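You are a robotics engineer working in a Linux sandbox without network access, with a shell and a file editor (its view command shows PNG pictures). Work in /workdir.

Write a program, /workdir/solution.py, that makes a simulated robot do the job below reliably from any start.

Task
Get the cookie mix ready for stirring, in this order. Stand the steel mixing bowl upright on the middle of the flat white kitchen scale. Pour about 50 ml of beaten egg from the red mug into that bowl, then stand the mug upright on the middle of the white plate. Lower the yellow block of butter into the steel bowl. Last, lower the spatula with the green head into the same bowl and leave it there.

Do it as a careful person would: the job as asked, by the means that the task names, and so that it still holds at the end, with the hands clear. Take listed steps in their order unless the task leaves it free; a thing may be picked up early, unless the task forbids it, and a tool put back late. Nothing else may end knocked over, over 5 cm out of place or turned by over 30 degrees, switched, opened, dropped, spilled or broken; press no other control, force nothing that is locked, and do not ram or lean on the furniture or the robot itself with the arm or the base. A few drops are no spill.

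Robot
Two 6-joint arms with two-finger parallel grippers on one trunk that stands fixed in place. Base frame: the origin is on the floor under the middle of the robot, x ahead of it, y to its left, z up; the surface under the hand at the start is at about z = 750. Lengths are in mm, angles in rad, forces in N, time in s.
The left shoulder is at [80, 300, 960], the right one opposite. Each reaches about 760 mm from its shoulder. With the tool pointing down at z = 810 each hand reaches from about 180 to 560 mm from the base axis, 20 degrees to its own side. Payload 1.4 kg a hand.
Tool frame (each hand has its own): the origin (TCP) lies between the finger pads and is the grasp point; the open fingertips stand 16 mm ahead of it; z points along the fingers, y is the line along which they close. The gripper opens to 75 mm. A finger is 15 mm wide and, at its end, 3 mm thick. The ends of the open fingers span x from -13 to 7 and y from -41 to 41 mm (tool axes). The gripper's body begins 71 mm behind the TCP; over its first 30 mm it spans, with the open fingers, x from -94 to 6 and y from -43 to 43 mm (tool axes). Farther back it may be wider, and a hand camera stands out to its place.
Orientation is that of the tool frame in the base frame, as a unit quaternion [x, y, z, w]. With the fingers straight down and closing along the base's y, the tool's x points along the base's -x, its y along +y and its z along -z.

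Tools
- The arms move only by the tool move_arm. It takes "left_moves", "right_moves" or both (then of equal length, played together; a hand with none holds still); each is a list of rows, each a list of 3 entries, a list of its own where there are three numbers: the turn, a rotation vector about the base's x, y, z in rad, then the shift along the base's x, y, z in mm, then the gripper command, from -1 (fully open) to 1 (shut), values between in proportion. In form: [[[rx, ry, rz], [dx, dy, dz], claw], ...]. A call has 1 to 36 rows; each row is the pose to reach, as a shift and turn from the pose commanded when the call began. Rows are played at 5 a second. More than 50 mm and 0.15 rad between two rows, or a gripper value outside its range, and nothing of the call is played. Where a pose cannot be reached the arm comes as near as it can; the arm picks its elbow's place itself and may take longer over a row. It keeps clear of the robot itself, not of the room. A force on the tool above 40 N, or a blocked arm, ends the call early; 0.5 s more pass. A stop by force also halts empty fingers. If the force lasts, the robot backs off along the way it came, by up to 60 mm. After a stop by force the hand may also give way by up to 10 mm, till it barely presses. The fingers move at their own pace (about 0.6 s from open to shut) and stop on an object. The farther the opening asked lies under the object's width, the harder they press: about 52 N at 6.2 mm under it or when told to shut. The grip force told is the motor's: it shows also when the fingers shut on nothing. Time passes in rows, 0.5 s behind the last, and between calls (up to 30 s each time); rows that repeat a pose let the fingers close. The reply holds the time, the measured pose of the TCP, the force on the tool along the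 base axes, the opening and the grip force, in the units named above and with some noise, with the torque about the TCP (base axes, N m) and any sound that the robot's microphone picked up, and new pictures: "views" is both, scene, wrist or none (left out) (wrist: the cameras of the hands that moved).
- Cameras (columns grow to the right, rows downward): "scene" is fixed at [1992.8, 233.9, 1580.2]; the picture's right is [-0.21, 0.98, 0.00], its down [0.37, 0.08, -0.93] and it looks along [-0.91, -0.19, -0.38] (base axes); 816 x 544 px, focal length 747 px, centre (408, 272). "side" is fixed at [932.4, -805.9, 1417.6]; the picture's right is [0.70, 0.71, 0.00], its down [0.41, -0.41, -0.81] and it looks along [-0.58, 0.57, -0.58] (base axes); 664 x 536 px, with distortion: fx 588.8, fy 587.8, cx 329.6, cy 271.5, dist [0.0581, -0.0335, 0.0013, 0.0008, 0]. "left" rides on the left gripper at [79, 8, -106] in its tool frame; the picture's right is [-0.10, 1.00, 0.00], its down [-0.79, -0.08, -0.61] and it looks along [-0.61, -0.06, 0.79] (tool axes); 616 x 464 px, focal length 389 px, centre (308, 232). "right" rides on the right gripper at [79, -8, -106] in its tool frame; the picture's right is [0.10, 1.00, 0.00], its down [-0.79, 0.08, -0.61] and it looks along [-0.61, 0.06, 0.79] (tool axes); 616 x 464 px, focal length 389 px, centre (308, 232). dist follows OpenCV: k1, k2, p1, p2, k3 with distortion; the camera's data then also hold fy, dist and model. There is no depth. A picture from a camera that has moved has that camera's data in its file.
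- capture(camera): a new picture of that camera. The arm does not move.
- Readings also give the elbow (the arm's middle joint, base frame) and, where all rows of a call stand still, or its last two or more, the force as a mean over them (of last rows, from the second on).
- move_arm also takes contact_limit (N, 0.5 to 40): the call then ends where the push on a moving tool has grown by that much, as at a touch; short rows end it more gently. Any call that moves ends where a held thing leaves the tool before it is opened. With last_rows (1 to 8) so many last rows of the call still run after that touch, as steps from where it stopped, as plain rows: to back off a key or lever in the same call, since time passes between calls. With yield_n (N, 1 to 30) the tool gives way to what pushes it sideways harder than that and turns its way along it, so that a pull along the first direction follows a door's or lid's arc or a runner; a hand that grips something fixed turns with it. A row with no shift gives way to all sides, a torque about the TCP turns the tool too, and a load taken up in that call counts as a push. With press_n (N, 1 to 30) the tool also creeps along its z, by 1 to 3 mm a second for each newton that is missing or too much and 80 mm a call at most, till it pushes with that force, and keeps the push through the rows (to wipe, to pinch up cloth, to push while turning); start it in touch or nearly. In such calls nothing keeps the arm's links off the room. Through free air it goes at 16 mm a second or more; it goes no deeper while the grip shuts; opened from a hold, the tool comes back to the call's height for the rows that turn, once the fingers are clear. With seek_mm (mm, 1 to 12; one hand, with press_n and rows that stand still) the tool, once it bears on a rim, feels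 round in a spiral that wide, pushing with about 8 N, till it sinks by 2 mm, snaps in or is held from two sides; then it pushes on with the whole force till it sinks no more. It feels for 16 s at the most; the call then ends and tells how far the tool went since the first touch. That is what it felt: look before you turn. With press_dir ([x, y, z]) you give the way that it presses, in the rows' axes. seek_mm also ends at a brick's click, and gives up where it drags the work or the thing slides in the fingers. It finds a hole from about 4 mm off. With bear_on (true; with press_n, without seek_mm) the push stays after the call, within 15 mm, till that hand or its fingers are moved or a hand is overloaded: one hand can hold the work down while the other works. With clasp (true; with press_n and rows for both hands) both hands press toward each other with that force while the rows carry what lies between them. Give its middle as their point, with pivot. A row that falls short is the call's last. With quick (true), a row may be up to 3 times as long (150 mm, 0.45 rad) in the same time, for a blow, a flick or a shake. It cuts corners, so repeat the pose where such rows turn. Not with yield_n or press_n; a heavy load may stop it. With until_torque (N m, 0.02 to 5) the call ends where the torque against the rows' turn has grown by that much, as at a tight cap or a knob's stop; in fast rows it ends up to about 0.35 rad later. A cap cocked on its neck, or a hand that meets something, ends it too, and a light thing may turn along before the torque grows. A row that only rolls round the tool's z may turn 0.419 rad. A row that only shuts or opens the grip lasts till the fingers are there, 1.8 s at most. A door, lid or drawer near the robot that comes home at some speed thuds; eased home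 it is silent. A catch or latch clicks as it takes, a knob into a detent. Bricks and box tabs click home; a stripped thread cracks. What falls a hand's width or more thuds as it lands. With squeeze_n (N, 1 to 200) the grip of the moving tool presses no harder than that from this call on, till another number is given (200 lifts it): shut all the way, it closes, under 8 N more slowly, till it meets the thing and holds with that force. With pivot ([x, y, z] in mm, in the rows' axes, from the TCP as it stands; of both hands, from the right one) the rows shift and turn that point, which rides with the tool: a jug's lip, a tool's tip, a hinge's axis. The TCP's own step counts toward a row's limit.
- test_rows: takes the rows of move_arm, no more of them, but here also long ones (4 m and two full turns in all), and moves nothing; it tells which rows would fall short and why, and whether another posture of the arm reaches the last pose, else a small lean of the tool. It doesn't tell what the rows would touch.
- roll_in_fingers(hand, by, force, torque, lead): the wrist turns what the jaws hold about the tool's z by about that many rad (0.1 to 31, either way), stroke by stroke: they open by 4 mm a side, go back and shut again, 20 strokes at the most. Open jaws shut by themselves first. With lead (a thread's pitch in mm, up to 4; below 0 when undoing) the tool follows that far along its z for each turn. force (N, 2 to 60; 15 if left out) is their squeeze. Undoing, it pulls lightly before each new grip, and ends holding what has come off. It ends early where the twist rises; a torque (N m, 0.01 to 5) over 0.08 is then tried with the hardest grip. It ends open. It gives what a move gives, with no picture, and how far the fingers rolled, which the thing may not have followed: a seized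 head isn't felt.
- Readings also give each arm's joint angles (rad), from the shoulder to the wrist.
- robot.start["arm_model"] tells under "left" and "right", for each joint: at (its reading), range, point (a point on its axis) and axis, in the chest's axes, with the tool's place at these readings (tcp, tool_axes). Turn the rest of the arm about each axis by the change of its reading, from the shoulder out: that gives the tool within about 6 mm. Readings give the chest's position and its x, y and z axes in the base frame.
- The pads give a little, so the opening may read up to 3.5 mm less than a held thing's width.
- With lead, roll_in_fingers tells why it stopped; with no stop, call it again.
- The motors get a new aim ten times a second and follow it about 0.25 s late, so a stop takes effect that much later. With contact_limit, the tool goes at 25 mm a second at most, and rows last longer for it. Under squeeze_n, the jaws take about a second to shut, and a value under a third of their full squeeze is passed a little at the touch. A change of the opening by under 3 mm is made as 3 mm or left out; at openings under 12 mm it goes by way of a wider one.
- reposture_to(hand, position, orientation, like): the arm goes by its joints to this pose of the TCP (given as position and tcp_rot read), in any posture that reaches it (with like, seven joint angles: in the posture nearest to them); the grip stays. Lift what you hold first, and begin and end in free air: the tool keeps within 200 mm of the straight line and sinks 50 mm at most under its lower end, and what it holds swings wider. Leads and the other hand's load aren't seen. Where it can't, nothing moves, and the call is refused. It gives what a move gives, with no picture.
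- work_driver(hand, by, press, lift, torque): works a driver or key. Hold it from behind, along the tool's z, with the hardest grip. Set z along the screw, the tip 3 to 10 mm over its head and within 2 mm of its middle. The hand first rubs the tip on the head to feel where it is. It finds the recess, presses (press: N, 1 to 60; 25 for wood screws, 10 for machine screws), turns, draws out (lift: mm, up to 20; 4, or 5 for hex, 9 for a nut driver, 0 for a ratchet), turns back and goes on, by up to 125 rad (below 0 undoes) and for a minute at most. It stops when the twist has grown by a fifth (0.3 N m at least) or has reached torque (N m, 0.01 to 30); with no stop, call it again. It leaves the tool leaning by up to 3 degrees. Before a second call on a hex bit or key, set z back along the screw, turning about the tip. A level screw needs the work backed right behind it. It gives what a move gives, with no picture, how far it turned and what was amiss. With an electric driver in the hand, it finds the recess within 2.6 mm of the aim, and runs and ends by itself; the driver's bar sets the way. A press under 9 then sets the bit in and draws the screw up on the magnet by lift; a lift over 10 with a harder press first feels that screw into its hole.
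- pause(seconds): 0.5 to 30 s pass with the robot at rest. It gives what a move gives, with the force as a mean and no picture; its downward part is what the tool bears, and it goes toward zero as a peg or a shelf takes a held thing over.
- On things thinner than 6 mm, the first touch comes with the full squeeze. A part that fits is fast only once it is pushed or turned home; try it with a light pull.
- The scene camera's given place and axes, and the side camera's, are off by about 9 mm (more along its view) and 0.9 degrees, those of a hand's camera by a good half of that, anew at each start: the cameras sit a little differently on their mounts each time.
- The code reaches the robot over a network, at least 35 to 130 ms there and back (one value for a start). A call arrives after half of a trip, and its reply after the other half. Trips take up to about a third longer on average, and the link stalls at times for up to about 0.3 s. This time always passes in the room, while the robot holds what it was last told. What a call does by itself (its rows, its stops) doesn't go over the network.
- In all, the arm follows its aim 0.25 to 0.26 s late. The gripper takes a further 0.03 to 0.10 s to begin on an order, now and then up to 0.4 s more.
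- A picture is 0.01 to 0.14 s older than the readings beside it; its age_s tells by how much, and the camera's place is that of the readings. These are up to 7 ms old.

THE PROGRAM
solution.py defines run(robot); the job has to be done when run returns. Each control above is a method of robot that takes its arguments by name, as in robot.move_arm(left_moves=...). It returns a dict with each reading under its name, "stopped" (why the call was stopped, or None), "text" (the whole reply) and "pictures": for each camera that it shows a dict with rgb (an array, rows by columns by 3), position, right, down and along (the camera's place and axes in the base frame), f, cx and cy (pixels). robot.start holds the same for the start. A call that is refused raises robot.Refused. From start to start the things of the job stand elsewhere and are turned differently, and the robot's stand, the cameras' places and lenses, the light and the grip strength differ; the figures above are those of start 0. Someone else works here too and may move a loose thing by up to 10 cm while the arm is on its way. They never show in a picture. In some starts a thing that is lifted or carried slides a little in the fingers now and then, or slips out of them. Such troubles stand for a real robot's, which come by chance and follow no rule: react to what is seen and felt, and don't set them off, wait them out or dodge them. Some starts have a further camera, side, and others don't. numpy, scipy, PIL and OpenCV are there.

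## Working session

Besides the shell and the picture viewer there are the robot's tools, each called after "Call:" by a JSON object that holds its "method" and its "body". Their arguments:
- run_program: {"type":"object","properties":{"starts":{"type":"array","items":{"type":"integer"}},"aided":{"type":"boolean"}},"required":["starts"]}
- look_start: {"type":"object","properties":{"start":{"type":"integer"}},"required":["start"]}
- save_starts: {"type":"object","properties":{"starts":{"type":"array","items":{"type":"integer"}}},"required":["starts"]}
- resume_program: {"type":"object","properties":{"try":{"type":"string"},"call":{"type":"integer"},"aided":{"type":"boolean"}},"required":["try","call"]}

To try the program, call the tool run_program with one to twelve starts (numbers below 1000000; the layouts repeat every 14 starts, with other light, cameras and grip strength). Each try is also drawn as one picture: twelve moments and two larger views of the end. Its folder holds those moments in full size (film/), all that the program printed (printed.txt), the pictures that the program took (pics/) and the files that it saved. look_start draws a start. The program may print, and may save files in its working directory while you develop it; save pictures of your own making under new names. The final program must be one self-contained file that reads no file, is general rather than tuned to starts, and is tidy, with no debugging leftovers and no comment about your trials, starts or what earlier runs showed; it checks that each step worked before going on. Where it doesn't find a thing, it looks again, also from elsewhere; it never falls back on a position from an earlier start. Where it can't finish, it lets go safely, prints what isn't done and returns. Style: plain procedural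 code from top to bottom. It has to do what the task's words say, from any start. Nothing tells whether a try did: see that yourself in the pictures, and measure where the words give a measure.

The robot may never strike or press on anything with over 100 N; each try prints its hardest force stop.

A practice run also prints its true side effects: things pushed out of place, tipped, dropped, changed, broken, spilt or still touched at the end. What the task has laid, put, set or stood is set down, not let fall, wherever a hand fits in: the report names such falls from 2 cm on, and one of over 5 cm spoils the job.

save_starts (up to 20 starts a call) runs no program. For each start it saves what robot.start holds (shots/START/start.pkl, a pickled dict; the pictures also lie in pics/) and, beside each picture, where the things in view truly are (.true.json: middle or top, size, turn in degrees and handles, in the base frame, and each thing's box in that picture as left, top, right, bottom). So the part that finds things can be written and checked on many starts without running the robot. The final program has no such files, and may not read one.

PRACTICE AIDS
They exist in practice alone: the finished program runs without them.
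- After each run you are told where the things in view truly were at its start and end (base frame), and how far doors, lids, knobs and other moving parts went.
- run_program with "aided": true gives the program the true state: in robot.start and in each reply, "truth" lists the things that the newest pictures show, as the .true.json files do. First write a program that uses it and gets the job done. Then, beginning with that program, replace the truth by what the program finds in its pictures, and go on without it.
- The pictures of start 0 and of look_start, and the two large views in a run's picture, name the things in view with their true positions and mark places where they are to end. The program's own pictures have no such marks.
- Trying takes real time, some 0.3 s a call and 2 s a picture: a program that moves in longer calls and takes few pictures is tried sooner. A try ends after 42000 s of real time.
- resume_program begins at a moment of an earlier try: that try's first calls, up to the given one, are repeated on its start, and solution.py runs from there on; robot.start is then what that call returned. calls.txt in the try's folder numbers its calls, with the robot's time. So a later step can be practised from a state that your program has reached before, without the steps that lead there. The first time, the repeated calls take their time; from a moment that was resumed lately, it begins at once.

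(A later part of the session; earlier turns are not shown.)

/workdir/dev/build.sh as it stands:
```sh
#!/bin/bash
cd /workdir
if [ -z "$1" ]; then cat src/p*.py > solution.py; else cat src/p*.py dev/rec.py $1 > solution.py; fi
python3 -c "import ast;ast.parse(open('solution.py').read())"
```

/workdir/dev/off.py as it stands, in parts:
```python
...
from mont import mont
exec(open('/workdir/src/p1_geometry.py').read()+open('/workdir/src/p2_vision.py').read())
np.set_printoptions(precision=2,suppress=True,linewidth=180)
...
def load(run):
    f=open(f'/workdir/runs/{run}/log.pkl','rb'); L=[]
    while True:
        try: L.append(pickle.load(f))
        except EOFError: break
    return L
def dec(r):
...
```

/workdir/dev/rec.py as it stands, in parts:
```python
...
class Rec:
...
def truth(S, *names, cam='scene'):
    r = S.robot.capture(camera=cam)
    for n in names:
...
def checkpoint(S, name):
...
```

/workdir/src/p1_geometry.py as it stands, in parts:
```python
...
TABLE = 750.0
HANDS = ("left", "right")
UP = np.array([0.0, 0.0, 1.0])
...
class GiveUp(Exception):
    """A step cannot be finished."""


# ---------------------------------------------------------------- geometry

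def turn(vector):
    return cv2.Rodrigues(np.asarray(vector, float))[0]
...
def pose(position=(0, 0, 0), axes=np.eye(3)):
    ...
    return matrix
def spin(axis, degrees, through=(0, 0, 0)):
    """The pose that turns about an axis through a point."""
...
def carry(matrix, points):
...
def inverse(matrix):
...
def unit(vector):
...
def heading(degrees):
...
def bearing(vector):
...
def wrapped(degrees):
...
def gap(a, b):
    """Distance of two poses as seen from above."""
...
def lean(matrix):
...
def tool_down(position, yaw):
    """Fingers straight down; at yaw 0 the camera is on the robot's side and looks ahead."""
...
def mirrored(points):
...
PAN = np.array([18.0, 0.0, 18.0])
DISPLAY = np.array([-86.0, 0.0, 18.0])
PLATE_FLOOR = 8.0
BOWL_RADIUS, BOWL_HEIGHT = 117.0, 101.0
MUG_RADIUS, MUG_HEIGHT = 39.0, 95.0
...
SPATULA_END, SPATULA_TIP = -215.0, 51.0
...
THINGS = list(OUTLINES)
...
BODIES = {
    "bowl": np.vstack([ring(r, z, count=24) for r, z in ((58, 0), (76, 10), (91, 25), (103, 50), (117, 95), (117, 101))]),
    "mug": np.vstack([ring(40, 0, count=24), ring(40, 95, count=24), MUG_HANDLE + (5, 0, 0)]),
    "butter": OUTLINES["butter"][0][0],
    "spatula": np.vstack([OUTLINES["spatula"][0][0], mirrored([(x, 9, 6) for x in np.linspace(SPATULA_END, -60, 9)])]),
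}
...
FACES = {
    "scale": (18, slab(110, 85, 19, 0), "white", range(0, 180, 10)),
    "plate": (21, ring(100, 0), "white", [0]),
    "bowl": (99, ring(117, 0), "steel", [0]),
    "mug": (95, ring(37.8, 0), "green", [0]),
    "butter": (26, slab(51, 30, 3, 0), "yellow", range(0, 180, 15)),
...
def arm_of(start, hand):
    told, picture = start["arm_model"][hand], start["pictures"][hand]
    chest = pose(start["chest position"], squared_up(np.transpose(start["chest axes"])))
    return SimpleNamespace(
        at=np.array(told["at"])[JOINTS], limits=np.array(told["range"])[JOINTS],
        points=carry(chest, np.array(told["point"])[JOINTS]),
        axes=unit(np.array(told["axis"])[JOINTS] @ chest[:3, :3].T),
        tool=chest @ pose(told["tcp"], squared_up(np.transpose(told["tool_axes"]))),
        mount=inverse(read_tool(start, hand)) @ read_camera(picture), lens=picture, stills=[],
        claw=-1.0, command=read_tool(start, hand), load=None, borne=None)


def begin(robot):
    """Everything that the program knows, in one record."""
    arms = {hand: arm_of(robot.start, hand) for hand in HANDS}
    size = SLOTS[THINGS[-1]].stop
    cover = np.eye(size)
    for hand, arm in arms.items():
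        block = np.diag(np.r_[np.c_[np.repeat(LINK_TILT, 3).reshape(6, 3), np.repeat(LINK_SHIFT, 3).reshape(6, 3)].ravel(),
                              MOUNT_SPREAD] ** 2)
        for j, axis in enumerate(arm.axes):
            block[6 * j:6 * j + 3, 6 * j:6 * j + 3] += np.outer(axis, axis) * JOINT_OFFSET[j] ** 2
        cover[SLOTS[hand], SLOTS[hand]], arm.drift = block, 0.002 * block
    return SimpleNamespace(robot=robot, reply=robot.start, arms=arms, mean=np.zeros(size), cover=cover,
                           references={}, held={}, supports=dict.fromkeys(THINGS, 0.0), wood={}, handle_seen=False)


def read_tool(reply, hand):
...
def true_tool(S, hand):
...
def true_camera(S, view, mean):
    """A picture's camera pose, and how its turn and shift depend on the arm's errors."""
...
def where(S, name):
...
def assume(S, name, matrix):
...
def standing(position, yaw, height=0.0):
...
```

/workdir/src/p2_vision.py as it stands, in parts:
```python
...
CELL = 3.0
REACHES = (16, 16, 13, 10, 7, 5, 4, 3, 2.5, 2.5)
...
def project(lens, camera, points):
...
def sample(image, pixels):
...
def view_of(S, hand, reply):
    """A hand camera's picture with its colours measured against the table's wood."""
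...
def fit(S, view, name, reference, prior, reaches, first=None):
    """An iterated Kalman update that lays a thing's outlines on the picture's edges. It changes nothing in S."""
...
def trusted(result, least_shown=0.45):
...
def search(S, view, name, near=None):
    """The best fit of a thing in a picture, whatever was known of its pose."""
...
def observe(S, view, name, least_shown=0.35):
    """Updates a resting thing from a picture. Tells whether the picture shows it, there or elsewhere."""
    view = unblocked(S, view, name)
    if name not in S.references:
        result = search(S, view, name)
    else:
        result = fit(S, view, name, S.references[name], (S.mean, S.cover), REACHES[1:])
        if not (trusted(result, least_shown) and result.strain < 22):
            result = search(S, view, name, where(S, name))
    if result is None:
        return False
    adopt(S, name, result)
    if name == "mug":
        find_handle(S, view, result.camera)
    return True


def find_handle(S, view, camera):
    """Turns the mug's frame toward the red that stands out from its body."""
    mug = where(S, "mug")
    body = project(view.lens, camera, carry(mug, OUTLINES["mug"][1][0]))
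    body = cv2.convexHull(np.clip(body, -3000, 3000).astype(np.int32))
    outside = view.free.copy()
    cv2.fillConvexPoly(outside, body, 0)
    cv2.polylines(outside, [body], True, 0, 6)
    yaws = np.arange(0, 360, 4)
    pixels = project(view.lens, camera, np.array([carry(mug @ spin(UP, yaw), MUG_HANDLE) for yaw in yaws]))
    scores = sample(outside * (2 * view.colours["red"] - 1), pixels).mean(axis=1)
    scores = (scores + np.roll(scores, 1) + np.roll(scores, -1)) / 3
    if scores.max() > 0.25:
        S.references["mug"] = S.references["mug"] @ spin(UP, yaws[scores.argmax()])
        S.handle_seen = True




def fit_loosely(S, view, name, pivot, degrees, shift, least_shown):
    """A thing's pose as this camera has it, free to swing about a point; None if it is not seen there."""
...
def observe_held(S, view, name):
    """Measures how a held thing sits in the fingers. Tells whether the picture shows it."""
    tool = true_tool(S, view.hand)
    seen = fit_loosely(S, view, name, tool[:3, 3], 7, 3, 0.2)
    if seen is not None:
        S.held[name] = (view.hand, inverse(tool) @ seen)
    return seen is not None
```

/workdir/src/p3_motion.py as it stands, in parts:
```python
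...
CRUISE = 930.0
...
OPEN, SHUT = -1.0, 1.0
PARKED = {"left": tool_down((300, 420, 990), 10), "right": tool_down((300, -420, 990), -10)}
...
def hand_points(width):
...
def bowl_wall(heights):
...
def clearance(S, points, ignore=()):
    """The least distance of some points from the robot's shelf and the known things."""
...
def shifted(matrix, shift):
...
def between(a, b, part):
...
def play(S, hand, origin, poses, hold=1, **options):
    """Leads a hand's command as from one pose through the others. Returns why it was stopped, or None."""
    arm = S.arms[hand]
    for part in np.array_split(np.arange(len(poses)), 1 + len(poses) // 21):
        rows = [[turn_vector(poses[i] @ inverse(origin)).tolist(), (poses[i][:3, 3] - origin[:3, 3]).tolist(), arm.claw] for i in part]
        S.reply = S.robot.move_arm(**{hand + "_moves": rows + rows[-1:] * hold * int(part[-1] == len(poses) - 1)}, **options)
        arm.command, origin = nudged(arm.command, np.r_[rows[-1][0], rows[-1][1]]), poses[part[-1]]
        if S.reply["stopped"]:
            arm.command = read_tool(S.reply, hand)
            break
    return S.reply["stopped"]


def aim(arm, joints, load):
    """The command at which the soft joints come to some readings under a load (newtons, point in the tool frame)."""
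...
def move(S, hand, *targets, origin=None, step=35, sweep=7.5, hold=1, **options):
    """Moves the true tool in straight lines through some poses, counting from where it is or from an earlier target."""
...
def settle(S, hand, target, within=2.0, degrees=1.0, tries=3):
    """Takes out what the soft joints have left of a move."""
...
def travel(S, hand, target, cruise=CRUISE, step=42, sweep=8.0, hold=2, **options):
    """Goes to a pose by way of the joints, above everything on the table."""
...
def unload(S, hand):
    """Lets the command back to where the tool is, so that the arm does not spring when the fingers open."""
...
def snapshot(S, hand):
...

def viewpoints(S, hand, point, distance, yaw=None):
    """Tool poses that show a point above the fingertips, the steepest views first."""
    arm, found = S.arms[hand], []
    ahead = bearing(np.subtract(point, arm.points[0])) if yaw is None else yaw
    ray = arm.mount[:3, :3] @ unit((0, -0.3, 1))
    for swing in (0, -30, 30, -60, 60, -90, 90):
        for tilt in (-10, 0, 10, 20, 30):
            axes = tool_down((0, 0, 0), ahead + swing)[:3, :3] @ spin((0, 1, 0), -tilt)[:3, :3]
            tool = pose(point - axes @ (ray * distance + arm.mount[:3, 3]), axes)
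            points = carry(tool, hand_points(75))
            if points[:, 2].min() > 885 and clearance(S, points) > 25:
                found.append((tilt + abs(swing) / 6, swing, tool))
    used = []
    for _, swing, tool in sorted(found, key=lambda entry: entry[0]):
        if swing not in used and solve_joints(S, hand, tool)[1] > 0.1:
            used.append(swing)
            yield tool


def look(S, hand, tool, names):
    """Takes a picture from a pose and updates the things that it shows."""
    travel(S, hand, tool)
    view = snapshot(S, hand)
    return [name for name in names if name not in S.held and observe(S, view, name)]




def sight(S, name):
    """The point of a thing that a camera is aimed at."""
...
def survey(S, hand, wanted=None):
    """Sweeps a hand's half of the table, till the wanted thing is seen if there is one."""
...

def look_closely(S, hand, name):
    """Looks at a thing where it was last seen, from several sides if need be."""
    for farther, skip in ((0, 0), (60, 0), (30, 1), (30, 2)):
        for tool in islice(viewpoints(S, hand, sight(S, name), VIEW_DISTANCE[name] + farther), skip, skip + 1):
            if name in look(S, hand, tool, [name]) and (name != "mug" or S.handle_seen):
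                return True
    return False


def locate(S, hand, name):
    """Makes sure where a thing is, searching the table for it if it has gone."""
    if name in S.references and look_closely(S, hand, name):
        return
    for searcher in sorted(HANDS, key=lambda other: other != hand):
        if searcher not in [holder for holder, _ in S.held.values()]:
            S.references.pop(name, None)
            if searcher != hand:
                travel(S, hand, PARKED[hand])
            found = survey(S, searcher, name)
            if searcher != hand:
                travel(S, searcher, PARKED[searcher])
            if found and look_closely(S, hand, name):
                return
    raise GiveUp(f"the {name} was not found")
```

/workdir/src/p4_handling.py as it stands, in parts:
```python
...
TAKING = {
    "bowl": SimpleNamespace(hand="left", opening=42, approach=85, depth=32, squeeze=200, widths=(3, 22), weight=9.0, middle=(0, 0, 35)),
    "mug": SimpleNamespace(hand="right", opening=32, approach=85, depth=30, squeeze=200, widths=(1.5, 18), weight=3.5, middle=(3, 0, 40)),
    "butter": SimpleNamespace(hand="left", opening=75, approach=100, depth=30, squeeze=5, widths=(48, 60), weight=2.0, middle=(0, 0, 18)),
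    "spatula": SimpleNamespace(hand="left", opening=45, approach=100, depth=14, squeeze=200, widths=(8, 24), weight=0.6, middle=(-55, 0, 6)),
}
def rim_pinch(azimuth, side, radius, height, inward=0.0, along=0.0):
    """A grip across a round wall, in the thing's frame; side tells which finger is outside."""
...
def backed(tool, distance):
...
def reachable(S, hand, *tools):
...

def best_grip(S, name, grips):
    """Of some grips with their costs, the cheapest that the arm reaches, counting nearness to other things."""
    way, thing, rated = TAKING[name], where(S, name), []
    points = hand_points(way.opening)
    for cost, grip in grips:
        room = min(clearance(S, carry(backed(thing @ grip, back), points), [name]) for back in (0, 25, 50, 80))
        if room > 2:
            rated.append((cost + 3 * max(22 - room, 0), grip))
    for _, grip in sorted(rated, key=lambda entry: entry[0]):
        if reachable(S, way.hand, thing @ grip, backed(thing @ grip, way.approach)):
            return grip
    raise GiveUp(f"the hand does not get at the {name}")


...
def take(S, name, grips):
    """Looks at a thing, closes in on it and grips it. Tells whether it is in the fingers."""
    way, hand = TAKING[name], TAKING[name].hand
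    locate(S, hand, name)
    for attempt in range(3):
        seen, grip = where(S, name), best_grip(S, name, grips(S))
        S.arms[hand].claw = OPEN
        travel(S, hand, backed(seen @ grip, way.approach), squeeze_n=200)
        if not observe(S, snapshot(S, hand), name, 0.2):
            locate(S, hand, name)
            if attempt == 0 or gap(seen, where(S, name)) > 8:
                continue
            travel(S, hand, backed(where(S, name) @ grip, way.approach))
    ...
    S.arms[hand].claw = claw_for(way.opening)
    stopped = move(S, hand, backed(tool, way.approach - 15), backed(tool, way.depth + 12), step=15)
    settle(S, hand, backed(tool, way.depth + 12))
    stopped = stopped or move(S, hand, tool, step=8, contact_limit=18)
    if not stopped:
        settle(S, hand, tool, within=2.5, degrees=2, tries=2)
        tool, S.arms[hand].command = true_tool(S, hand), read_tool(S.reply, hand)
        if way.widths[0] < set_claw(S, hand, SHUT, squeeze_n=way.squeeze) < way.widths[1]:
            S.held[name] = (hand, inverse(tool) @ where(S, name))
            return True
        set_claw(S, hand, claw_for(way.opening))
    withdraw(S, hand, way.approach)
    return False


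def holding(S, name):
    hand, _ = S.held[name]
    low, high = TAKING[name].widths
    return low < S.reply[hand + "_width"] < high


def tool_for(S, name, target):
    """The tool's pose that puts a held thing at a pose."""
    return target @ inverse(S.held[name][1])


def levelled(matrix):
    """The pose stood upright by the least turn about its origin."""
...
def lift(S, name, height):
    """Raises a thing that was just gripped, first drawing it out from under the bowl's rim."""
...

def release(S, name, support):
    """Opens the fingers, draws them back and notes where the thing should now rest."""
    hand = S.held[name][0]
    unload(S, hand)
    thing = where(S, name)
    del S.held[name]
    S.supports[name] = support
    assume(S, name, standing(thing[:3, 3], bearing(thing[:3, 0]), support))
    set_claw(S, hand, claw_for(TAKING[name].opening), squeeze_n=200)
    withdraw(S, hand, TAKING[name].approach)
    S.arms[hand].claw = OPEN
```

```bash
cd /workdir && python3 - <<'EOF'
import re
def sub(path, old, new):
    s = open(path).read(); assert s.count(old) == 1, (path, old, s.count(old)); open(path, 'w').write(s.replace(old, new))
p1, p2, p3, p4 = ['src/' + f for f in ('p1_geometry.py', 'p2_vision.py', 'p3_motion.py', 'p4_handling.py')]
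sub(p1, '''    """A step cannot be finished."""
''', '''    """A step cannot be finished."""


class Slipped(Exception):
    """A held thing has left the fingers."""
''')
sub(p1, '''supports=dict.fromkeys(THINGS, 0.0), wood={}, handle_seen=False)''',
 '''supports=dict.fromkeys(THINGS, 0.0), sources={}, wood={},
                           handle_seen=False, tare=None, poured=0, butter_spots=None)''')
sub(p2, '''    if name not in S.references:
        result = search(S, view, name)
    else:
        result = fit(S, view, name, S.references[name], (S.mean, S.cover), REACHES[1:])
        if not (trusted(result, least_shown) and result.strain < 22):
            result = search(S, view, name, where(S, name))
    if result is None:
        return False
''', '''    known = name in S.references
    result = fit(S, view, name, S.references[name], (S.mean, S.cover), REACHES[1:]) if known else None
    if not (trusted(result, least_shown) and result.strain < 22):
        result = search(S, view, name, where(S, name) if known else None)
        if result is None:
            return False
        S.handle_seen &= name != "mug"
''')
sub(p2, '''    tool = true_tool(S, view.hand)
    seen = fit_loosely(S, view, name, tool[:3, 3], 7, 3, 0.2)
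    if seen is not None:
        S.held[name] = (view.hand, inverse(tool) @ seen)
''', '''    hand = S.held[name][0]
    tool = true_tool(S, hand)
    seen = fit_loosely(S, view, name, tool[:3, 3], 7, 3 if hand == view.hand else 8, 0.2)
    if seen is not None:
        S.held[name] = (hand, inverse(tool) @ seen)
''')
sub(p2, '''        S.handle_seen = True




''', '''        S.handle_seen = True


''')
sub(p3, '''            arm.command = read_tool(S.reply, hand)
            break
    return S.reply["stopped"]
''', '''            arm.command = read_tool(S.reply, hand)
            break
    if arm.claw == SHUT and S.reply[hand + "_width"] < arm.gripped:
        raise Slipped
    return S.reply["stopped"]
''')
sub(p1, 'claw=-1.0, command', 'claw=-1.0, gripped=0.0, command')
sub(p3, '''def viewpoints(S, hand, point, distance, yaw=None):
    """Tool poses that show a point above the fingertips, the steepest views first."""
    arm, found = S.arms[hand], []
    ahead = bearing(np.subtract(point, arm.points[0])) if yaw is None else yaw
''', '''def apart(points, others):
    return np.linalg.norm(points[:, None] - others, axis=2).min()


def other_hand(S, hand):
    other = HANDS[hand == "left"]
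    return carry(true_tool(S, other), hand_points(S.reply[other + "_width"]))


def viewpoints(S, hand, point, distance, tilts=(-10, 0, 10, 20, 30)):
    """Tool poses that show a point above the fingertips, the steepest views first."""
    arm, found = S.arms[hand], []
    ahead, other = bearing(np.subtract(point, arm.points[0])), other_hand(S, hand)
''')
sub(p3, 'for tilt in (-10, 0, 10, 20, 30):', 'for tilt in tilts:')
sub(p3, 'clearance(S, points) > 25:', 'clearance(S, points) > 25 and apart(points, other) > 90:')
sub(p3, '''observe(S, view, name)]




''', '''observe(S, view, name)]


''')
s = open(p4).read()
s = s[:s.index('def holding(')] + s[s.index('def tool_for('):]
open(p4, 'w').write(s)
sub(p4, '''            S.held[name] = (hand, inverse(tool) @ where(S, name))
''', '''            S.sources[name], S.arms[hand].gripped = where(S, name), way.widths[0]
            S.held[name] = (hand, inverse(tool) @ where(S, name))
''')
sub(p4, '''    """Looks at a thing, closes in on it and grips it. Tells whether it is in the fingers."""
    way, hand = TAKING[name], TAKING[name].hand
    locate(S, hand, name)
''', '''    """Closes in on a thing that was just looked at and grips it. Tells whether it is in the fingers."""
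    way, hand = TAKING[name], TAKING[name].hand
''')
sub(p4, '''def best_grip(S, name, grips):''', '''def awkwardness(S, hand, tool):
    """A cost for turning the hand away from its arm's direction."""
    return abs(wrapped(bearing(-tool[:3, 0]) - bearing(tool[:3, 3] - S.arms[hand].points[0]))) / 10


def best_grip(S, name, grips):''')
sub(p4, 'rated.append((cost + 3 * max(22 - room, 0), grip))', 'rated.append((cost + awkwardness(S, way.hand, thing @ grip) + 3 * max(22 - room, 0), grip))')
sub(p4, '''def release(S, name, support):
    """Opens the fingers, draws them back and notes where the thing should now rest."""
    hand = S.held[name][0]
    unload(S, hand)
    thing = where(S, name)
    del S.held[name]
    S.supports[name] = support
    assume(S, name, standing(thing[:3, 3], bearing(thing[:3, 0]), support))
''', '''def best_place(S, name, places):
    """Of some poses for a held thing with their costs, the cheapest that the arm reaches."""
    hand = S.held[name][0]
    for _, place in sorted(places, key=lambda entry: entry[0] + awkwardness(S, hand, tool_for(S, name, entry[1]))):
        tool = tool_for(S, name, place)
        if reachable(S, hand, shifted(tool, UP * 90), tool, backed(tool, TAKING[name].approach)):
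            return place
    raise GiveUp(f"the arm does not reach the place for the {name}")


def hover(S, name, target, camera):
    """Brings a held thing level to a point, looking how it sits in the fingers. Returns the last view."""
    hand = S.held[name][0]
    for _ in range(3):
        view = snapshot(S, camera)
        observe_held(S, view, name)
        thing = where(S, name)
        if np.linalg.norm(thing[:3, 3] - target) < 5 and lean(thing) < 2.5:
            break
        move(S, hand, tool_for(S, name, levelled(pose(target, thing[:3, :3]))), step=10, sweep=2.5, hold=2)
    return view


def set_down(S, name, place, press=6):
    """Lowers a held thing from above its place and lets it go."""
    hand, above = S.held[name][0], shifted(place, UP * 12)
    move(S, hand, tool_for(S, name, above), step=12, sweep=2.5)
    settle(S, hand, tool_for(S, name, above), within=3, degrees=1.5)
    move(S, hand, tool_for(S, name, shifted(place, -UP * press)), step=6, sweep=2)
    release(S, name)


def release(S, name):
    """Opens the fingers, draws them back and notes where the thing should now rest."""
    hand = S.held[name][0]
    S.arms[hand].gripped = 0.0
    unload(S, hand)
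    thing = where(S, name)
    del S.held[name]
    base, reach, height = {"bowl": ("scale", 90, PAN[2]), "mug": ("plate", 55, PLATE_FLOOR)}.get(name, (None, 0, 0))
    S.supports[name] = height if base in S.references and gap(thing, where(S, base)) < reach else 0.0
    assume(S, name, standing(thing[:3, 3], bearing(thing[:3, 0]), S.supports[name]))
''')
EOF
cat > src/p5_task.py <<'EOF'
# ---------------------------------------------------------------- the bowl

def toward_arm(S, hand, point):
    return bearing(S.arms[hand].points[0] - point)


def bowl_grips(S):
    bowl = where(S, "bowl")
    home = toward_arm(S, "left", bowl[:3, 3]) - bearing(bowl[:3, 0])
    return [(abs(swing) / 3 + 20 * (side < 0), rim_pinch(home + swing, side, 109, 85, 19))
            for swing, side in product(range(-60, 61, 15), (1, -1))]


def pan_of(S):
    return carry(where(S, "scale"), PAN)


def watch(S, point):
    """Points the right camera at a point from its own side."""
    for tool in islice(viewpoints(S, "right", point, 400, (10, 20, 30)), 1):
        travel(S, "right", tool)


def carry_bowl(S):
    """Carries the gripped bowl low over the scale's edge and sets it down on the pan. The right camera guides it."""
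    start, grip = where(S, "bowl"), true_tool(S, "left")[:3, 3]
    raised = np.r_[start[:2, 3], TABLE + PAN[2] + 18]
    watch(S, sight(S, "bowl"))
    lift(S, "bowl", raised[2] - start[2, 3])
    S.held["bowl"] = ("left", inverse(true_tool(S, "left")) @ spin(np.cross(UP, start[:3, 3] - grip), 4, true_tool(S, "left")[:3, 3]) @ where(S, "bowl"))
    hover(S, "bowl", raised, "right")
    truth(S, 'bowl', cam='right')
    for _ in range(3):
        watch(S, pan_of(S) + UP * 70)
        if not observe(S, snapshot(S, "right"), "scale", 0.2):
            locate(S, "right", "scale")
            watch(S, pan_of(S) + UP * 70)
        pan, waiting = pan_of(S), levelled(where(S, "bowl"))
        swing = wrapped(toward_arm(S, "left", pan) - toward_arm(S, "left", waiting[:3, 3]))
        move(S, "left", tool_for(S, "bowl", pose(pan + UP * 18, spin(UP, swing)[:3, :3] @ waiting[:3, :3])), step=16, sweep=3, hold=2)
        view = hover(S, "bowl", pan + UP * 18, "right")
        truth(S, 'bowl', cam='right')
        if observe(S, view, "scale", 0.2) and np.linalg.norm(pan_of(S) - pan) < 15:
            break
        say('SCALE NOT CONFIRMED')
        move(S, "left", tool_for(S, "bowl", waiting), step=16, sweep=3, hold=2)
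    observe_held(S, view, "bowl") if False else None
    set_down(S, "bowl", levelled(pose(pan_of(S), where(S, "bowl")[:3, :3])), 4)
    travel(S, "right", PARKED["right"])


def bowl_placed(S):
    """Looks at the bowl and the scale, and tells whether the bowl is on the pan's middle."""
    locate(S, "left", "bowl", "scale")
    return gap(where(S, "bowl"), pose(pan_of(S))) < 12


# ---------------------------------------------------------------- the scale's display

GLYPHS = """
...+##++.......+#+.......+###+......+##++.........+++...+######++....++#++....+######++....+##++......++++....
..######+....+####+....+#######...+######+.......####...########+...#######..+#########..+#######...+######+..
.+##++###+..+#####+....####+###+..###++###+.....+####...###+..+....+###+###+..++++++###..###+.+##+..###++###..
.###...##+..+#+###+....##+...###..##+...##+.....#####...##+........###...++........+##+..##+...###.+##+...##+.
.##+...###.....+##...........##+........##+....##+###...##+........##+.............##+...##+...##+.+##....##+.
+##+...+##.....+##..........+##+.......+##....+##.+##...###+##+...+##+.++.........+##....+##..+##..+##....##+.
+##....+##.....+##..........###......+###.....##..+##...#######+..+#######+.......##+.....+#####+..+##+..+###.
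+##....+##.....+##.........###.......###+....+#+..+##...##+..++#+.+###+.+##+.....+##......###+##+...###++####.
+##....+##.....+##.......+###..........+#+..+##...+##..........#+.+##+...+#+.....##+.....##+...+#+...+###+###.
.##+...+#+.....+##......+##+............+#+.###+++###+.........#+..##....+#+....+##.....+##....+##........+#+.
.##+...+#+......#+......##+.......+.....+#+.+#########+........#+..##....+#+....+##.....+##....+##........##+.
.+#+..+##......+#+.....###.......+##....##+.......+##+..+#....+#+..+#+...+#+....##+......##....+##..++...+##..
..+#++##+....++###+....###+++++...+##++###........+##...+#++++#+....+#+++##.....##+......+##+.+##...+##+###+..
...+###+....++++#++++..###++++++...+#####.........+#+....++++++......++##+......##........++####.....+####+...
..............................................................................................................
"""
TEXT_WIDTH, DIGIT_WIDTH, UNIT_WIDTH = 50.8, 0.556, 0.889


def read_display(S, view):
    """The grams that a picture shows on the scale's display; None if they are not legible."""
    camera, scale = true_camera(S, view, S.mean)[0], where(S, "scale")

    def ink(across, down):
        across, down = np.meshgrid(across, down)
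        return sample(view.channels["dark"], project(view.lens, camera, carry(scale, DISPLAY - np.dstack([down, across, 0 * down]))))

    window, brush = np.pad(np.ones((47, 119), np.float32), 5), np.ones((7, 7))
    inside, outside = window - cv2.erode(window, brush), cv2.dilate(window, brush) - window
    fits = cv2.matchTemplate(ink(np.arange(-88, 89) / 2, np.arange(-52, 53) / 2), inside / inside.sum() - outside / outside.sum(), cv2.TM_CCORR)
    across, down = (np.array(cv2.minMaxLoc(fits)[3]) - 24) / 2
    sheet = np.float32([[".+#".index(mark) for mark in line] for line in GLYPHS.split()])
    glyphs = [cv2.GaussianBlur(cv2.resize(glyph, None, fx=2, fy=2), (0, 0), 1.0) for glyph in np.hsplit(sheet, 10)]
    readings = []
    for count in (3, 4):
        em = TEXT_WIDTH / (DIGIT_WIDTH * count + UNIT_WIDTH)
        cells = [ink(across - TEXT_WIDTH / 2 + em * (DIGIT_WIDTH * (k + 0.5) + np.arange(-13.5, 14) / 40),
                     down + em * (np.arange(-17.5, 18) / 40 - 0.1)) for k in range(count)]
        scores = np.array([[cv2.matchTemplate(cell, glyph, cv2.TM_CCOEFF_NORMED).max() for glyph in glyphs] for cell in cells])
        readings.append((scores.max(axis=1).min(), int("".join(map(str, scores.argmax(axis=1))))))
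    likeness, grams = max(readings)
    say('   display', grams, round(float(likeness), 2), across, down)
    return grams if likeness > 0.65 else None


def weigh(S, expected=None):
    """The display's value once it has come to rest, or at once if it is still the expected one."""
    readings = []
    while len(readings) < 16:
        S.reply = S.robot.pause(seconds=0.8)
        readings.append(read_display(S, snapshot(S, "left")))
        last = readings[-4:]
        if len(readings) == 1 and expected is not None and last[0] == expected:
            return expected
        if len(last) == 4 and (last.count(None) == 4 or None not in last and np.ptp(last) <= 1):
            return last[-1]
    legible = [grams for grams in readings[-7:] if grams is not None]
    return int(np.median(legible)) if len(legible) > 3 else None


def display_viewpoints(S):
    """Poses of the left hand that show the display past the bowl and out of the pouring hand's way, the sharpest first."""
    arm, scale, bowl = S.arms["left"], where(S, "scale"), where(S, "bowl")
    middle, rises = carry(scale, DISPLAY), np.linspace(10, 105, 9)[:, None, None]
    corners = carry(scale, DISPLAY + [(10, y, 0) for y in (-27, 0, 27)])
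    over = shifted(true_tool(S, "right"), UP * 150)
    way = [true_tool(S, "right"), over, between(over, pouring(S, 30), 0.5)] + [pouring(S, tilt) for tilt in range(30, 101, 14)]
    pouring_hand = np.vstack([carry(tool, np.vstack([hand_points(5), carry(S.held["mug"][1], BODIES["mug"][::3])])) for tool in way])
    found = []
    for yaw, pitch, roll, across, up, distance in product(range(-75, 46, 15), (-20, -5, 10, 25), (-20, 0, 20), (-0.4, 0, 0.4),
                                                         (0.42, 0.27), (210, 240, 270, 310)):
        axes = (tool_down((0, 0, 0), yaw) @ spin((0, 1, 0), -pitch) @ spin((1, 0, 0), roll))[:3, :3]
        local = unit((across, -up, 1))
        ray = axes @ arm.mount[:3, :3] @ local
        lines = carry(inverse(bowl), corners + (middle - ray * distance - corners) * rises / (-ray[2] * distance))
        if ray[2] < -0.4 and (np.linalg.norm(lines[..., :2], axis=2) > bowl_wall(lines[..., 2]) + 4 + 0.12 * rises[..., 0]).all():
            found.append((distance * local[2] ** 1.5 / (-ray[2]) ** 0.5, pose(middle - ray * distance - axes @ arm.mount[:3, 3], axes)))
    used = []
    for _, tool in sorted(found, key=lambda entry: entry[0]):
        points, camera = carry(tool, hand_points(75)), carry(tool, arm.mount[:3, 3])
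        if (points[:, 2].min() > TABLE + 60 and all(np.linalg.norm(camera - other) > 60 for other in used) and clearance(S, points) > 22
                and apart(points, pouring_hand) > 65 and reachable(S, "left", tool)):
            used.append(camera)
            yield tool


def face_display(S):
    """Moves the left camera till it reads the display. Returns the grams."""
    for tool in islice(display_viewpoints(S), 4):
        travel(S, "left", tool)
        grams = weigh(S)
        if grams is not None:
            return grams
    raise GiveUp("the scale's display cannot be read")


# ---------------------------------------------------------------- the egg and the mug

EGG_GRAMS, GRAMS_PER_DEGREE = 51, 5.7


def mug_grips(S):
    return [(abs(abs(azimuth) - 90) / 3 + 25 * (side > 0), rim_pinch(azimuth, side, 37, 82, along=5))
            for azimuth, side in product([*range(-135, -44, 15), *range(45, 136, 15)], (1, -1))]


def pouring(S, tilt):
    """The tool's pose that holds the mug's lip over the bowl, with the mug tilted toward the arm and clear of the rim."""
    grip, bowl = S.held["mug"][1], where(S, "bowl")[:3, 3]
    toward, lip = toward_arm(S, "right", bowl), bearing(-inverse(grip)[:3, 3])
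    axes = (spin(heading(toward + 90), tilt) @ spin(UP, toward - lip))[:3, :3]
    nearer = np.clip(gap(pose(bowl), pose(S.arms["right"].points[0])) - 490, -35, 35)
    spout = bowl + nearer * heading(toward) + UP * (BOWL_HEIGHT + 18 + MUG_HEIGHT * max(np.cos(np.radians(tilt)), 0))
    return tool_for(S, "mug", pose(spout - axes @ (MUG_RADIUS * heading(lip) + UP * MUG_HEIGHT), axes))


def tip_mug(S, old, new):
    tilts = np.linspace(old, new, 2 + int(abs(new - old) / 8))
    move(S, "right", *[pouring(S, tilt) for tilt in tilts[1:]], origin=pouring(S, old), step=12, sweep=3, hold=0)


def pour(S):
    """Tips the lifted mug over the bowl in ever smaller steps, till the scale shows the egg's weight."""
    travel(S, "right", pouring(S, 30), cruise=985, step=25, sweep=5)
    view = snapshot(S, "right")
    say('   mug held', observe_held(S, view, "mug"), 'bowl seen', observe(S, view, "bowl", 0.2))
    settle(S, "right", pouring(S, 30), within=5, degrees=2)
    tilt = 30.0
    try:
        while S.poured < EGG_GRAMS - 3:
            if tilt > 100:
                raise GiveUp("the mug is empty")
            more = np.clip(0.8 * (EGG_GRAMS - S.poured) / GRAMS_PER_DEGREE, 0.6, 4)
            tip_mug(S, tilt, tilt + more)
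            tilt += more
            grams = weigh(S, S.tare if S.poured == 0 else None)
            S.poured = (face_display(S) if grams is None else grams) - S.tare
            say('   POUR', tilt, lean(where(S, 'mug')), S.poured)
    finally:
        if S.reply["right_width"] > S.arms["right"].gripped:
            tip_mug(S, tilt, 30)
    print('poured', weigh(S) - S.tare, 'tare', S.tare, 'tilt', round(tilt))


def carry_mug(S):
    """Pours from the gripped mug unless that is done, and stands it on the plate."""
    pours = S.poured < EGG_GRAMS - 3
    if pours:
        grams = face_display(S)
        S.tare = grams if S.tare is None else S.tare
        S.poured = grams - S.tare
    lift(S, "mug", 30)
    observe_held(S, snapshot(S, "right"), "mug")
    if pours:
        pour(S)
        travel(S, "left", PARKED["left"])
    for attempt in range(5):
        plate = where(S, "plate")[:3, 3]
        places = [standing(plate, yaw, PLATE_FLOOR) for yaw in range(0, 360, 15)]
        rooms = [clearance(S, carry(tool_for(S, "mug", place), hand_points(32)), ["plate"]) for place in places]
        place = best_place(S, "mug", [(3 * max(30 - room, 0), place) for room, place in zip(rooms, places)])
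        travel(S, "right", tool_for(S, "mug", shifted(place, UP * 45)), cruise=985 if attempt == 0 else 880, step=25, sweep=5)
        view = hover(S, "mug", place[:3, 3] + UP * 45, "right")
        seen = observe(S, view, "plate", 0.2)
        say('   plate seen', seen, where(S, 'plate')[:3, 3] - plate)
        if seen and np.linalg.norm(where(S, "plate")[:3, 3] - plate) < 15:
            return set_down(S, "mug", standing(where(S, "plate")[:3, 3], bearing(place[:3, 0]), PLATE_FLOOR))
        if not seen:
            break
    raise GiveUp("the plate was not found")


def mug_placed(S):
    """Looks at the plate and the mug, and tells whether the egg is poured and the mug is on the plate's middle."""
    if S.supports["mug"] == 0:
        locate(S, "right", "plate")
    locate(S, "right", "mug", "plate")
    return S.poured >= EGG_GRAMS - 3 and gap(where(S, "mug"), where(S, "plate")) < 10


# ---------------------------------------------------------------- the butter and the spatula

def straddle(x, z, flip, tilt):
    """A grip from above across a thing's width, in its frame; the tilt is about the line of closing."""
    return pose((x, 0, z)) @ spin((0, 1, 0), tilt) @ tool_down((0, 0, 0), flip)


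def butter_grips(S):
    return [(abs(tilt) / 2 + abs(skew) * 1.5 + abs(roll) * 2, straddle(0, 22 + 0.6 * abs(roll), flip + skew, tilt) @ spin((1, 0, 0), roll))
            for flip, skew, tilt, roll in product((0, 180), (0, -12, 12), range(-40, 41, 10), (0, -10, 10))]


def spatula_grips(S):
    return [(abs(tilt) / 2 + abs(x + 80) / 4, straddle(x, 17, flip, tilt))
            for x, flip, tilt in product((-80, -100, -120), (0, 180), range(-30, 31, 10))]


def heap(radius):
    """The height of the mix in the bowl at a distance from its middle."""
    return 37 - 16 * min(radius / 70, 1) ** 2


def crowding(S, name, place):
    """A cost for the opened hand's nearness to the bowl's wall when the held thing is at a place in it."""
    local = carry(inverse(where(S, "bowl")) @ tool_for(S, name, place), hand_points(TAKING[name].opening))
    inward = np.maximum(bowl_wall(local[:, 2]) - 8 - np.linalg.norm(local[:, :2], axis=1), 0)
    return 3 * max(15 - np.hypot(inward, np.maximum(local[:, 2] - BOWL_HEIGHT, 0)).min(), 0)


def butter_places(S):
    """Beside the bowl's middle, which leaves the other half to the spatula."""
    bowl = where(S, "bowl")[:3, 3]
    places = [pose(bowl + 30 * heading(yaw + side) + UP * heap(0), spin(UP, yaw)[:3, :3]) for yaw in range(0, 360, 15) for side in (-90, 90)]
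    return [(crowding(S, "butter", place), place) for place in places]


def spatula_places(S):
    """With the head on the mix beside the butter, and the handle just over the rim."""
    bowl, found = where(S, "bowl")[:3, 3], []
    blade = mirrored([(x, y, 0) for x in range(-50, 51, 10) for y in (9, 27)] + [(x, 9, 0) for x in range(-110, -50, 10)])
    for yaw, aside in product(range(0, 360, 10), (-50, -38, -26, 26, 38, 50)):
        ahead = np.sqrt(78 ** 2 - (abs(aside) + 20) ** 2)
        tip, rim = np.array([ahead, aside, heap(np.hypot(ahead, abs(aside) - 20))]), -np.sqrt(112 ** 2 - aside ** 2)
        slope = np.degrees(np.arctan2(BOWL_HEIGHT + 8 - tip[2], ahead - rim))
        place = pose(bowl) @ spin(UP, yaw) @ pose(tip) @ spin((0, 1, 0), slope) @ pose((-SPATULA_TIP, 0, 0))
        room = apart(carry(place, blade)[:, :2], S.butter_spots[:, :2])
        if clearance(S, carry(place, BODIES["spatula"]), ["bowl", "butter"]) > 15:
            found.append((4 * max(10 - room, 0) + abs(aside) / 4 + crowding(S, "spatula", place), place))
    return found


def lower_in(S, name, places):
    """Carries a gripped thing over the bowl and lowers it in."""
    lift(S, name, 30)
    if name == "butter":
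        observe_held(S, snapshot(S, "left"), name)
    bowl, place = where(S, "bowl"), best_place(S, name, places(S))
    above = tool_for(S, name, shifted(place, UP * (bowl[2, 3] + BOWL_HEIGHT + 25 - carry(place, BODIES[name])[:, 2].min())))
    travel(S, "left", above, cruise=max(above[2, 3], CRUISE), step=25, sweep=5)
    view = snapshot(S, "left")
    if name == "butter":
        observe_held(S, view, name)
    seen = observe(S, view, "bowl", 0.2)
    say('   bowl seen', seen, where(S, 'bowl')[:3, 3] - bowl[:3, 3], 'place', place[:3, 3] - bowl[:3, 3], bearing(place[:3, 0]), lean(place))
    place = shifted(place, where(S, "bowl")[:3, 3] - bowl[:3, 3])
    set_down(S, name, place, 3)


def spots_in_bowl(S, colour):
    """Looks into the bowl. Returns the points of a 3 mm grid at half its height that show a colour."""
    locate(S, "left", "bowl")
    view = snapshot(S, "left")
    grid = np.array([(x, y, 62) for x, y in product(np.arange(-93, 94, CELL), repeat=2) if np.hypot(x, y) < 95]) + where(S, "bowl")[:3, 3]
    pixels = project(view.lens, true_camera(S, view, S.mean)[0], grid)
    spots = grid[sample(view.colours[colour] * view.free, pixels) > 0.5]
    say('   spots', colour, len(spots) * CELL ** 2)
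    return spots


def lies_in_bowl(S, name):
    """Looks whether the butter or the spatula's head is in the bowl; if not, where else it is."""
    if gap(where(S, name), where(S, "bowl")) < BOWL_RADIUS - 10:
        spots = spots_in_bowl(S, FACES[name][2])
        if len(spots) * CELL ** 2 > 1200:
            S.butter_spots = spots if name == "butter" else S.butter_spots
            return True
    locate(S, "left", name)
    return False


# ---------------------------------------------------------------- the job

STEPS = [
    ("bowl", "standing the bowl on the scale", bowl_placed, bowl_grips, carry_bowl),
    ("mug", "pouring the egg and standing the mug on the plate", mug_placed, mug_grips, carry_mug),
    ("butter", "lowering the butter into the bowl", lambda S: lies_in_bowl(S, "butter"), butter_grips, lambda S: lower_in(S, "butter", butter_places)),
    ("spatula", "lowering the spatula into the bowl", lambda S: lies_in_bowl(S, "spatula"), spatula_grips, lambda S: lower_in(S, "spatula", spatula_places)),
]


def look_around(S):
    rows = [[[0, 0, 0], [0, 0, rise], OPEN] for rise in (30, 60, 90)]
    S.reply = S.robot.move_arm(left_moves=rows, right_moves=rows)
    for hand in reversed(HANDS):
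        survey(S, hand)
        travel(S, hand, PARKED[hand])
    for name in THINGS:
        if name not in S.references:
            hand = "right" if name in ("mug", "plate") else "left"
            locate(S, hand, name)
            travel(S, hand, PARKED[hand])


def put(S, name, placed, grips, deliver):
    """Takes a thing and delivers it, again if need be, till it is seen in its place."""
    for _ in range(6):
        if placed(S):
            return travel(S, TAKING[name].hand, PARKED[TAKING[name].hand])
        if take(S, name, grips):
            try:
                deliver(S)
            except Slipped:
                print('SLIPPED', name, S.reply['stopped'], S.reply['time_s'], where(S, name)[:3, 3].round())
                release(S, name)
    raise GiveUp(f"the {name} did not get to its place")


EOF
python3 - <<'EOF'
def sub(path, old, new):
    s = open(path).read(); assert s.count(old) == 1, (path, old, s.count(old)); open(path, 'w').write(s.replace(old, new))
p3='/workdir/src/p3_motion.py'
sub(p3,'''def look_closely(S, hand, name):
    """Looks at a thing where it was last seen, from several sides if need be."""''','''def look_closely(S, hand, name, *others):
    """Looks at a thing where it was last seen, from several sides if need be, and at others that are in view."""''')
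sub(p3,'look(S, hand, tool, [name]) and','look(S, hand, tool, [name, *others]) and')
sub(p3,'def locate(S, hand, name):','def locate(S, hand, name, *others):')
sub(p3,'if name in S.references and look_closely(S, hand, name):','if name in S.references and look_closely(S, hand, name, *others):')
sub(p3,'if found and look_closely(S, hand, name):','if found and look_closely(S, hand, name, *others):')
sub('/workdir/src/p5_task.py','''    observe_held(S, view, "bowl") if False else None\n''','')
EOF
cat > tmp/body.py <<'EOF'
def run(robot):
    S = begin(Rec(robot))
    look_around(S); checkpoint(S, 'survey')
    for name, title, placed, grips, deliver in STEPS:
        put(S, name, placed, grips, deliver); truth(S, name); checkpoint(S, name)
    print('done', S.reply['time_s'])
EOF
dev/build.sh tmp/body.py && cat > tmp/t25.py <<'EOF'
exec(open('/workdir/dev/off.py').read())
exec(open('/workdir/src/p3_motion.py').read()+open('/workdir/src/p4_handling.py').read()+open('/workdir/src/p5_task.py').read())
got=[]
def say(*a): got.append(a[1:3])
base=load('008_start3')
for L in (base,load('009_start3')):
    S=begin(SimpleNamespace(start=dec(base[0][3])))
    for i,(n,name,kw,r,st,stack) in enumerate(L):
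        if name!='capture':
            if 'left_width' in r: S.reply=r
            continue
        if n<78 or 'left' not in r['pictures']: continue
        r=dec(r)
        for k,v in st.items(): setattr(S,k,v)
        S.arms['left'].stills=[0]*3; read_display(S,view_of(S,'left',r))
print(*[g[0] for g in got]); print(min(g[1] for g in got))
EOF
python3 tmp/t25.py
```

```text
933 933 933 933 933 933 933 933 933 933 938 922 965 978 1007 1018 1043 1067 1012 1017 1026 1027 1027 1029 933 932 941 942 943 942 942 943 916 936 939 941 941 941 941 941 941 941 941 941 941 941 941 941 944 944 943 942 942 940 931 939 965 972 976 979 981 985 985 982 981 981 982 974 974 975 975 975 975 975 975 975 975 975 975 975
0.9
```

Call:
{"method": "run_program", "body": {"starts": [3,8], "aided": true}}

```text
start 3: the program ran to its end; ended at 296 s after 224 calls; force stops 0; side effects: none; picture: runs/012_start3/film.png
truly, at the start (base frame, mm): steel mixing bowl middle [570.0, 200.0, 801.0], turned -90.0 degrees; kitchen scale pan top [398.0, 50.0, 768.0], turned -90.0 degrees; mug middle [307.0, -137.0, 797.0], turned 151.0 degrees; side plate middle [348.0, -410.0, 761.0], turned 67.0 degrees; butter middle [326.0, 248.0, 768.0], turned -7.0 degrees; silicone spatula middle [337.0, 429.0, 756.0], turned -51.0 degrees; lid middle [570.0, 420.0, 853.0], turned -80.0 degrees; choc spread jar middle [570.0, 420.0, 805.0], turned -80.0 degrees; kitchen scale middle [380.0, 50.0, 759.0], turned -90.0 degrees; kitchen scale tare button middle [294.0, -5.0, 769.0], slid to -0.0 (shut 0.0, open 2.0); checked tea towel middle [679.0, -157.0, 752.0], its own corners [[620.0, -345.0, 751.0], [619.0, -344.0, 753.0], [874.0, -185.0, 753.0], [875.0, -186.0, 751.0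]], 51% lying open; wooden spoon middle [680.0, -425.0, 758.0], turned 2.0 degrees; teaspoon middle [350.0, 700.0, 757.0], turned -90.0 degrees; salt drum lid middle [814.0, 305.0, 928.0], turned -65.0 degrees; salt drum middle [814.0, 305.0, 840.0], turned -65.0 degrees
truly, at the end (base frame, mm): steel mixing bowl middle [398.0, 42.0, 819.0], turned -113.0 degrees; mug middle [333.0, -402.0, 802.0], turned 155.0 degrees; side plate middle [348.0, -410.0, 761.0], turned 67.0 degrees; butter middle [356.0, 45.0, 816.0], turned -92.0 degrees; silicone spatula middle [422.0, -12.0, 852.0], turned 78.0 degrees; lid middle [570.0, 420.0, 853.0], turned -80.0 degrees; choc spread jar middle [570.0, 420.0, 805.0], turned -80.0 degrees; teaspoon middle [350.0, 700.0, 757.0], turned -90.0 degrees; kitchen scale middle [380.0, 50.0, 759.0], turned -90.0 degrees
truly, parts that move: kitchen scale tare button slides from 0 (shut) to 2 (open) mm: -0 at the start, -0 to -0 on the way, -0 at the end
poured 50 tare 933 tilt 75
done 296.4

start 8: the program ran to its end; ended at 315 s after 233 calls; force stops 0; side effects: butter broken; picture: runs/012_start8/film.png
truly, at the start (base frame, mm): steel mixing bowl middle [570.0, 200.0, 801.0], turned -90.0 degrees; kitchen scale pan top [398.0, 50.0, 768.0], turned -90.0 degrees; mug middle [355.0, -148.0, 797.0], turned 147.0 degrees; side plate middle [349.0, -408.0, 761.0], turned -158.0 degrees; butter middle [260.0, 254.0, 768.0], turned 22.0 degrees; silicone spatula middle [405.0, 423.0, 756.0], turned -91.0 degrees; lid middle [570.0, 420.0, 853.0], turned -80.0 degrees; choc spread jar middle [570.0, 420.0, 805.0], turned -80.0 degrees; kitchen scale middle [380.0, 50.0, 759.0], turned -90.0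 degrees; kitchen scale tare button middle [294.0, -5.0, 769.0], slid to -0.0 (shut 0.0, open 2.0); checked tea towel middle [679.0, -157.0, 752.0], its own corners [[620.0, -345.0, 751.0], [619.0, -344.0, 753.0], [874.0, -185.0, 753.0], [875.0, -186.0, 751.0]], 51% lying open; wooden spoon middle [680.0, -425.0, 758.0], turned 2.0 degrees; teaspoon middle [350.0, 700.0, 757.0], turned -90.0 degrees; salt drum lid middle [814.0, 305.0, 928.0], turned -65.0 degrees; salt drum middle [814.0, 305.0, 840.0], turned -65.0 degrees
truly, at the end (base frame, mm): steel mixing bowl middle [396.0, 50.0, 819.0], turned -112.0 degrees; kitchen scale pan top [398.0, 50.0, 768.0], turned -90.0 degrees; mug middle [335.0, -399.0, 802.0], turned 151.0 degrees; side plate middle [349.0, -408.0, 761.0], turned -158.0 degrees; butter middle [361.0, 61.0, 817.0], turned 47.0 degrees; silicone spatula middle [448.0, 17.0, 860.0], turned 180.0 degrees; lid middle [570.0, 420.0, 853.0], turned -80.0 degrees; choc spread jar middle [570.0, 420.0, 805.0], turned -80.0 degrees; teaspoon middle [350.0, 700.0, 757.0], turned -90.0 degrees; kitchen scale middle [380.0, 50.0, 759.0], turned -90.0 degrees
truly, parts that move: kitchen scale tare button slides from 0 (shut) to 2 (open) mm: -0 at the start, -0 to -0 on the way, -0 at the end
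poured 52 tare 933 tilt 73
done 314.8
```

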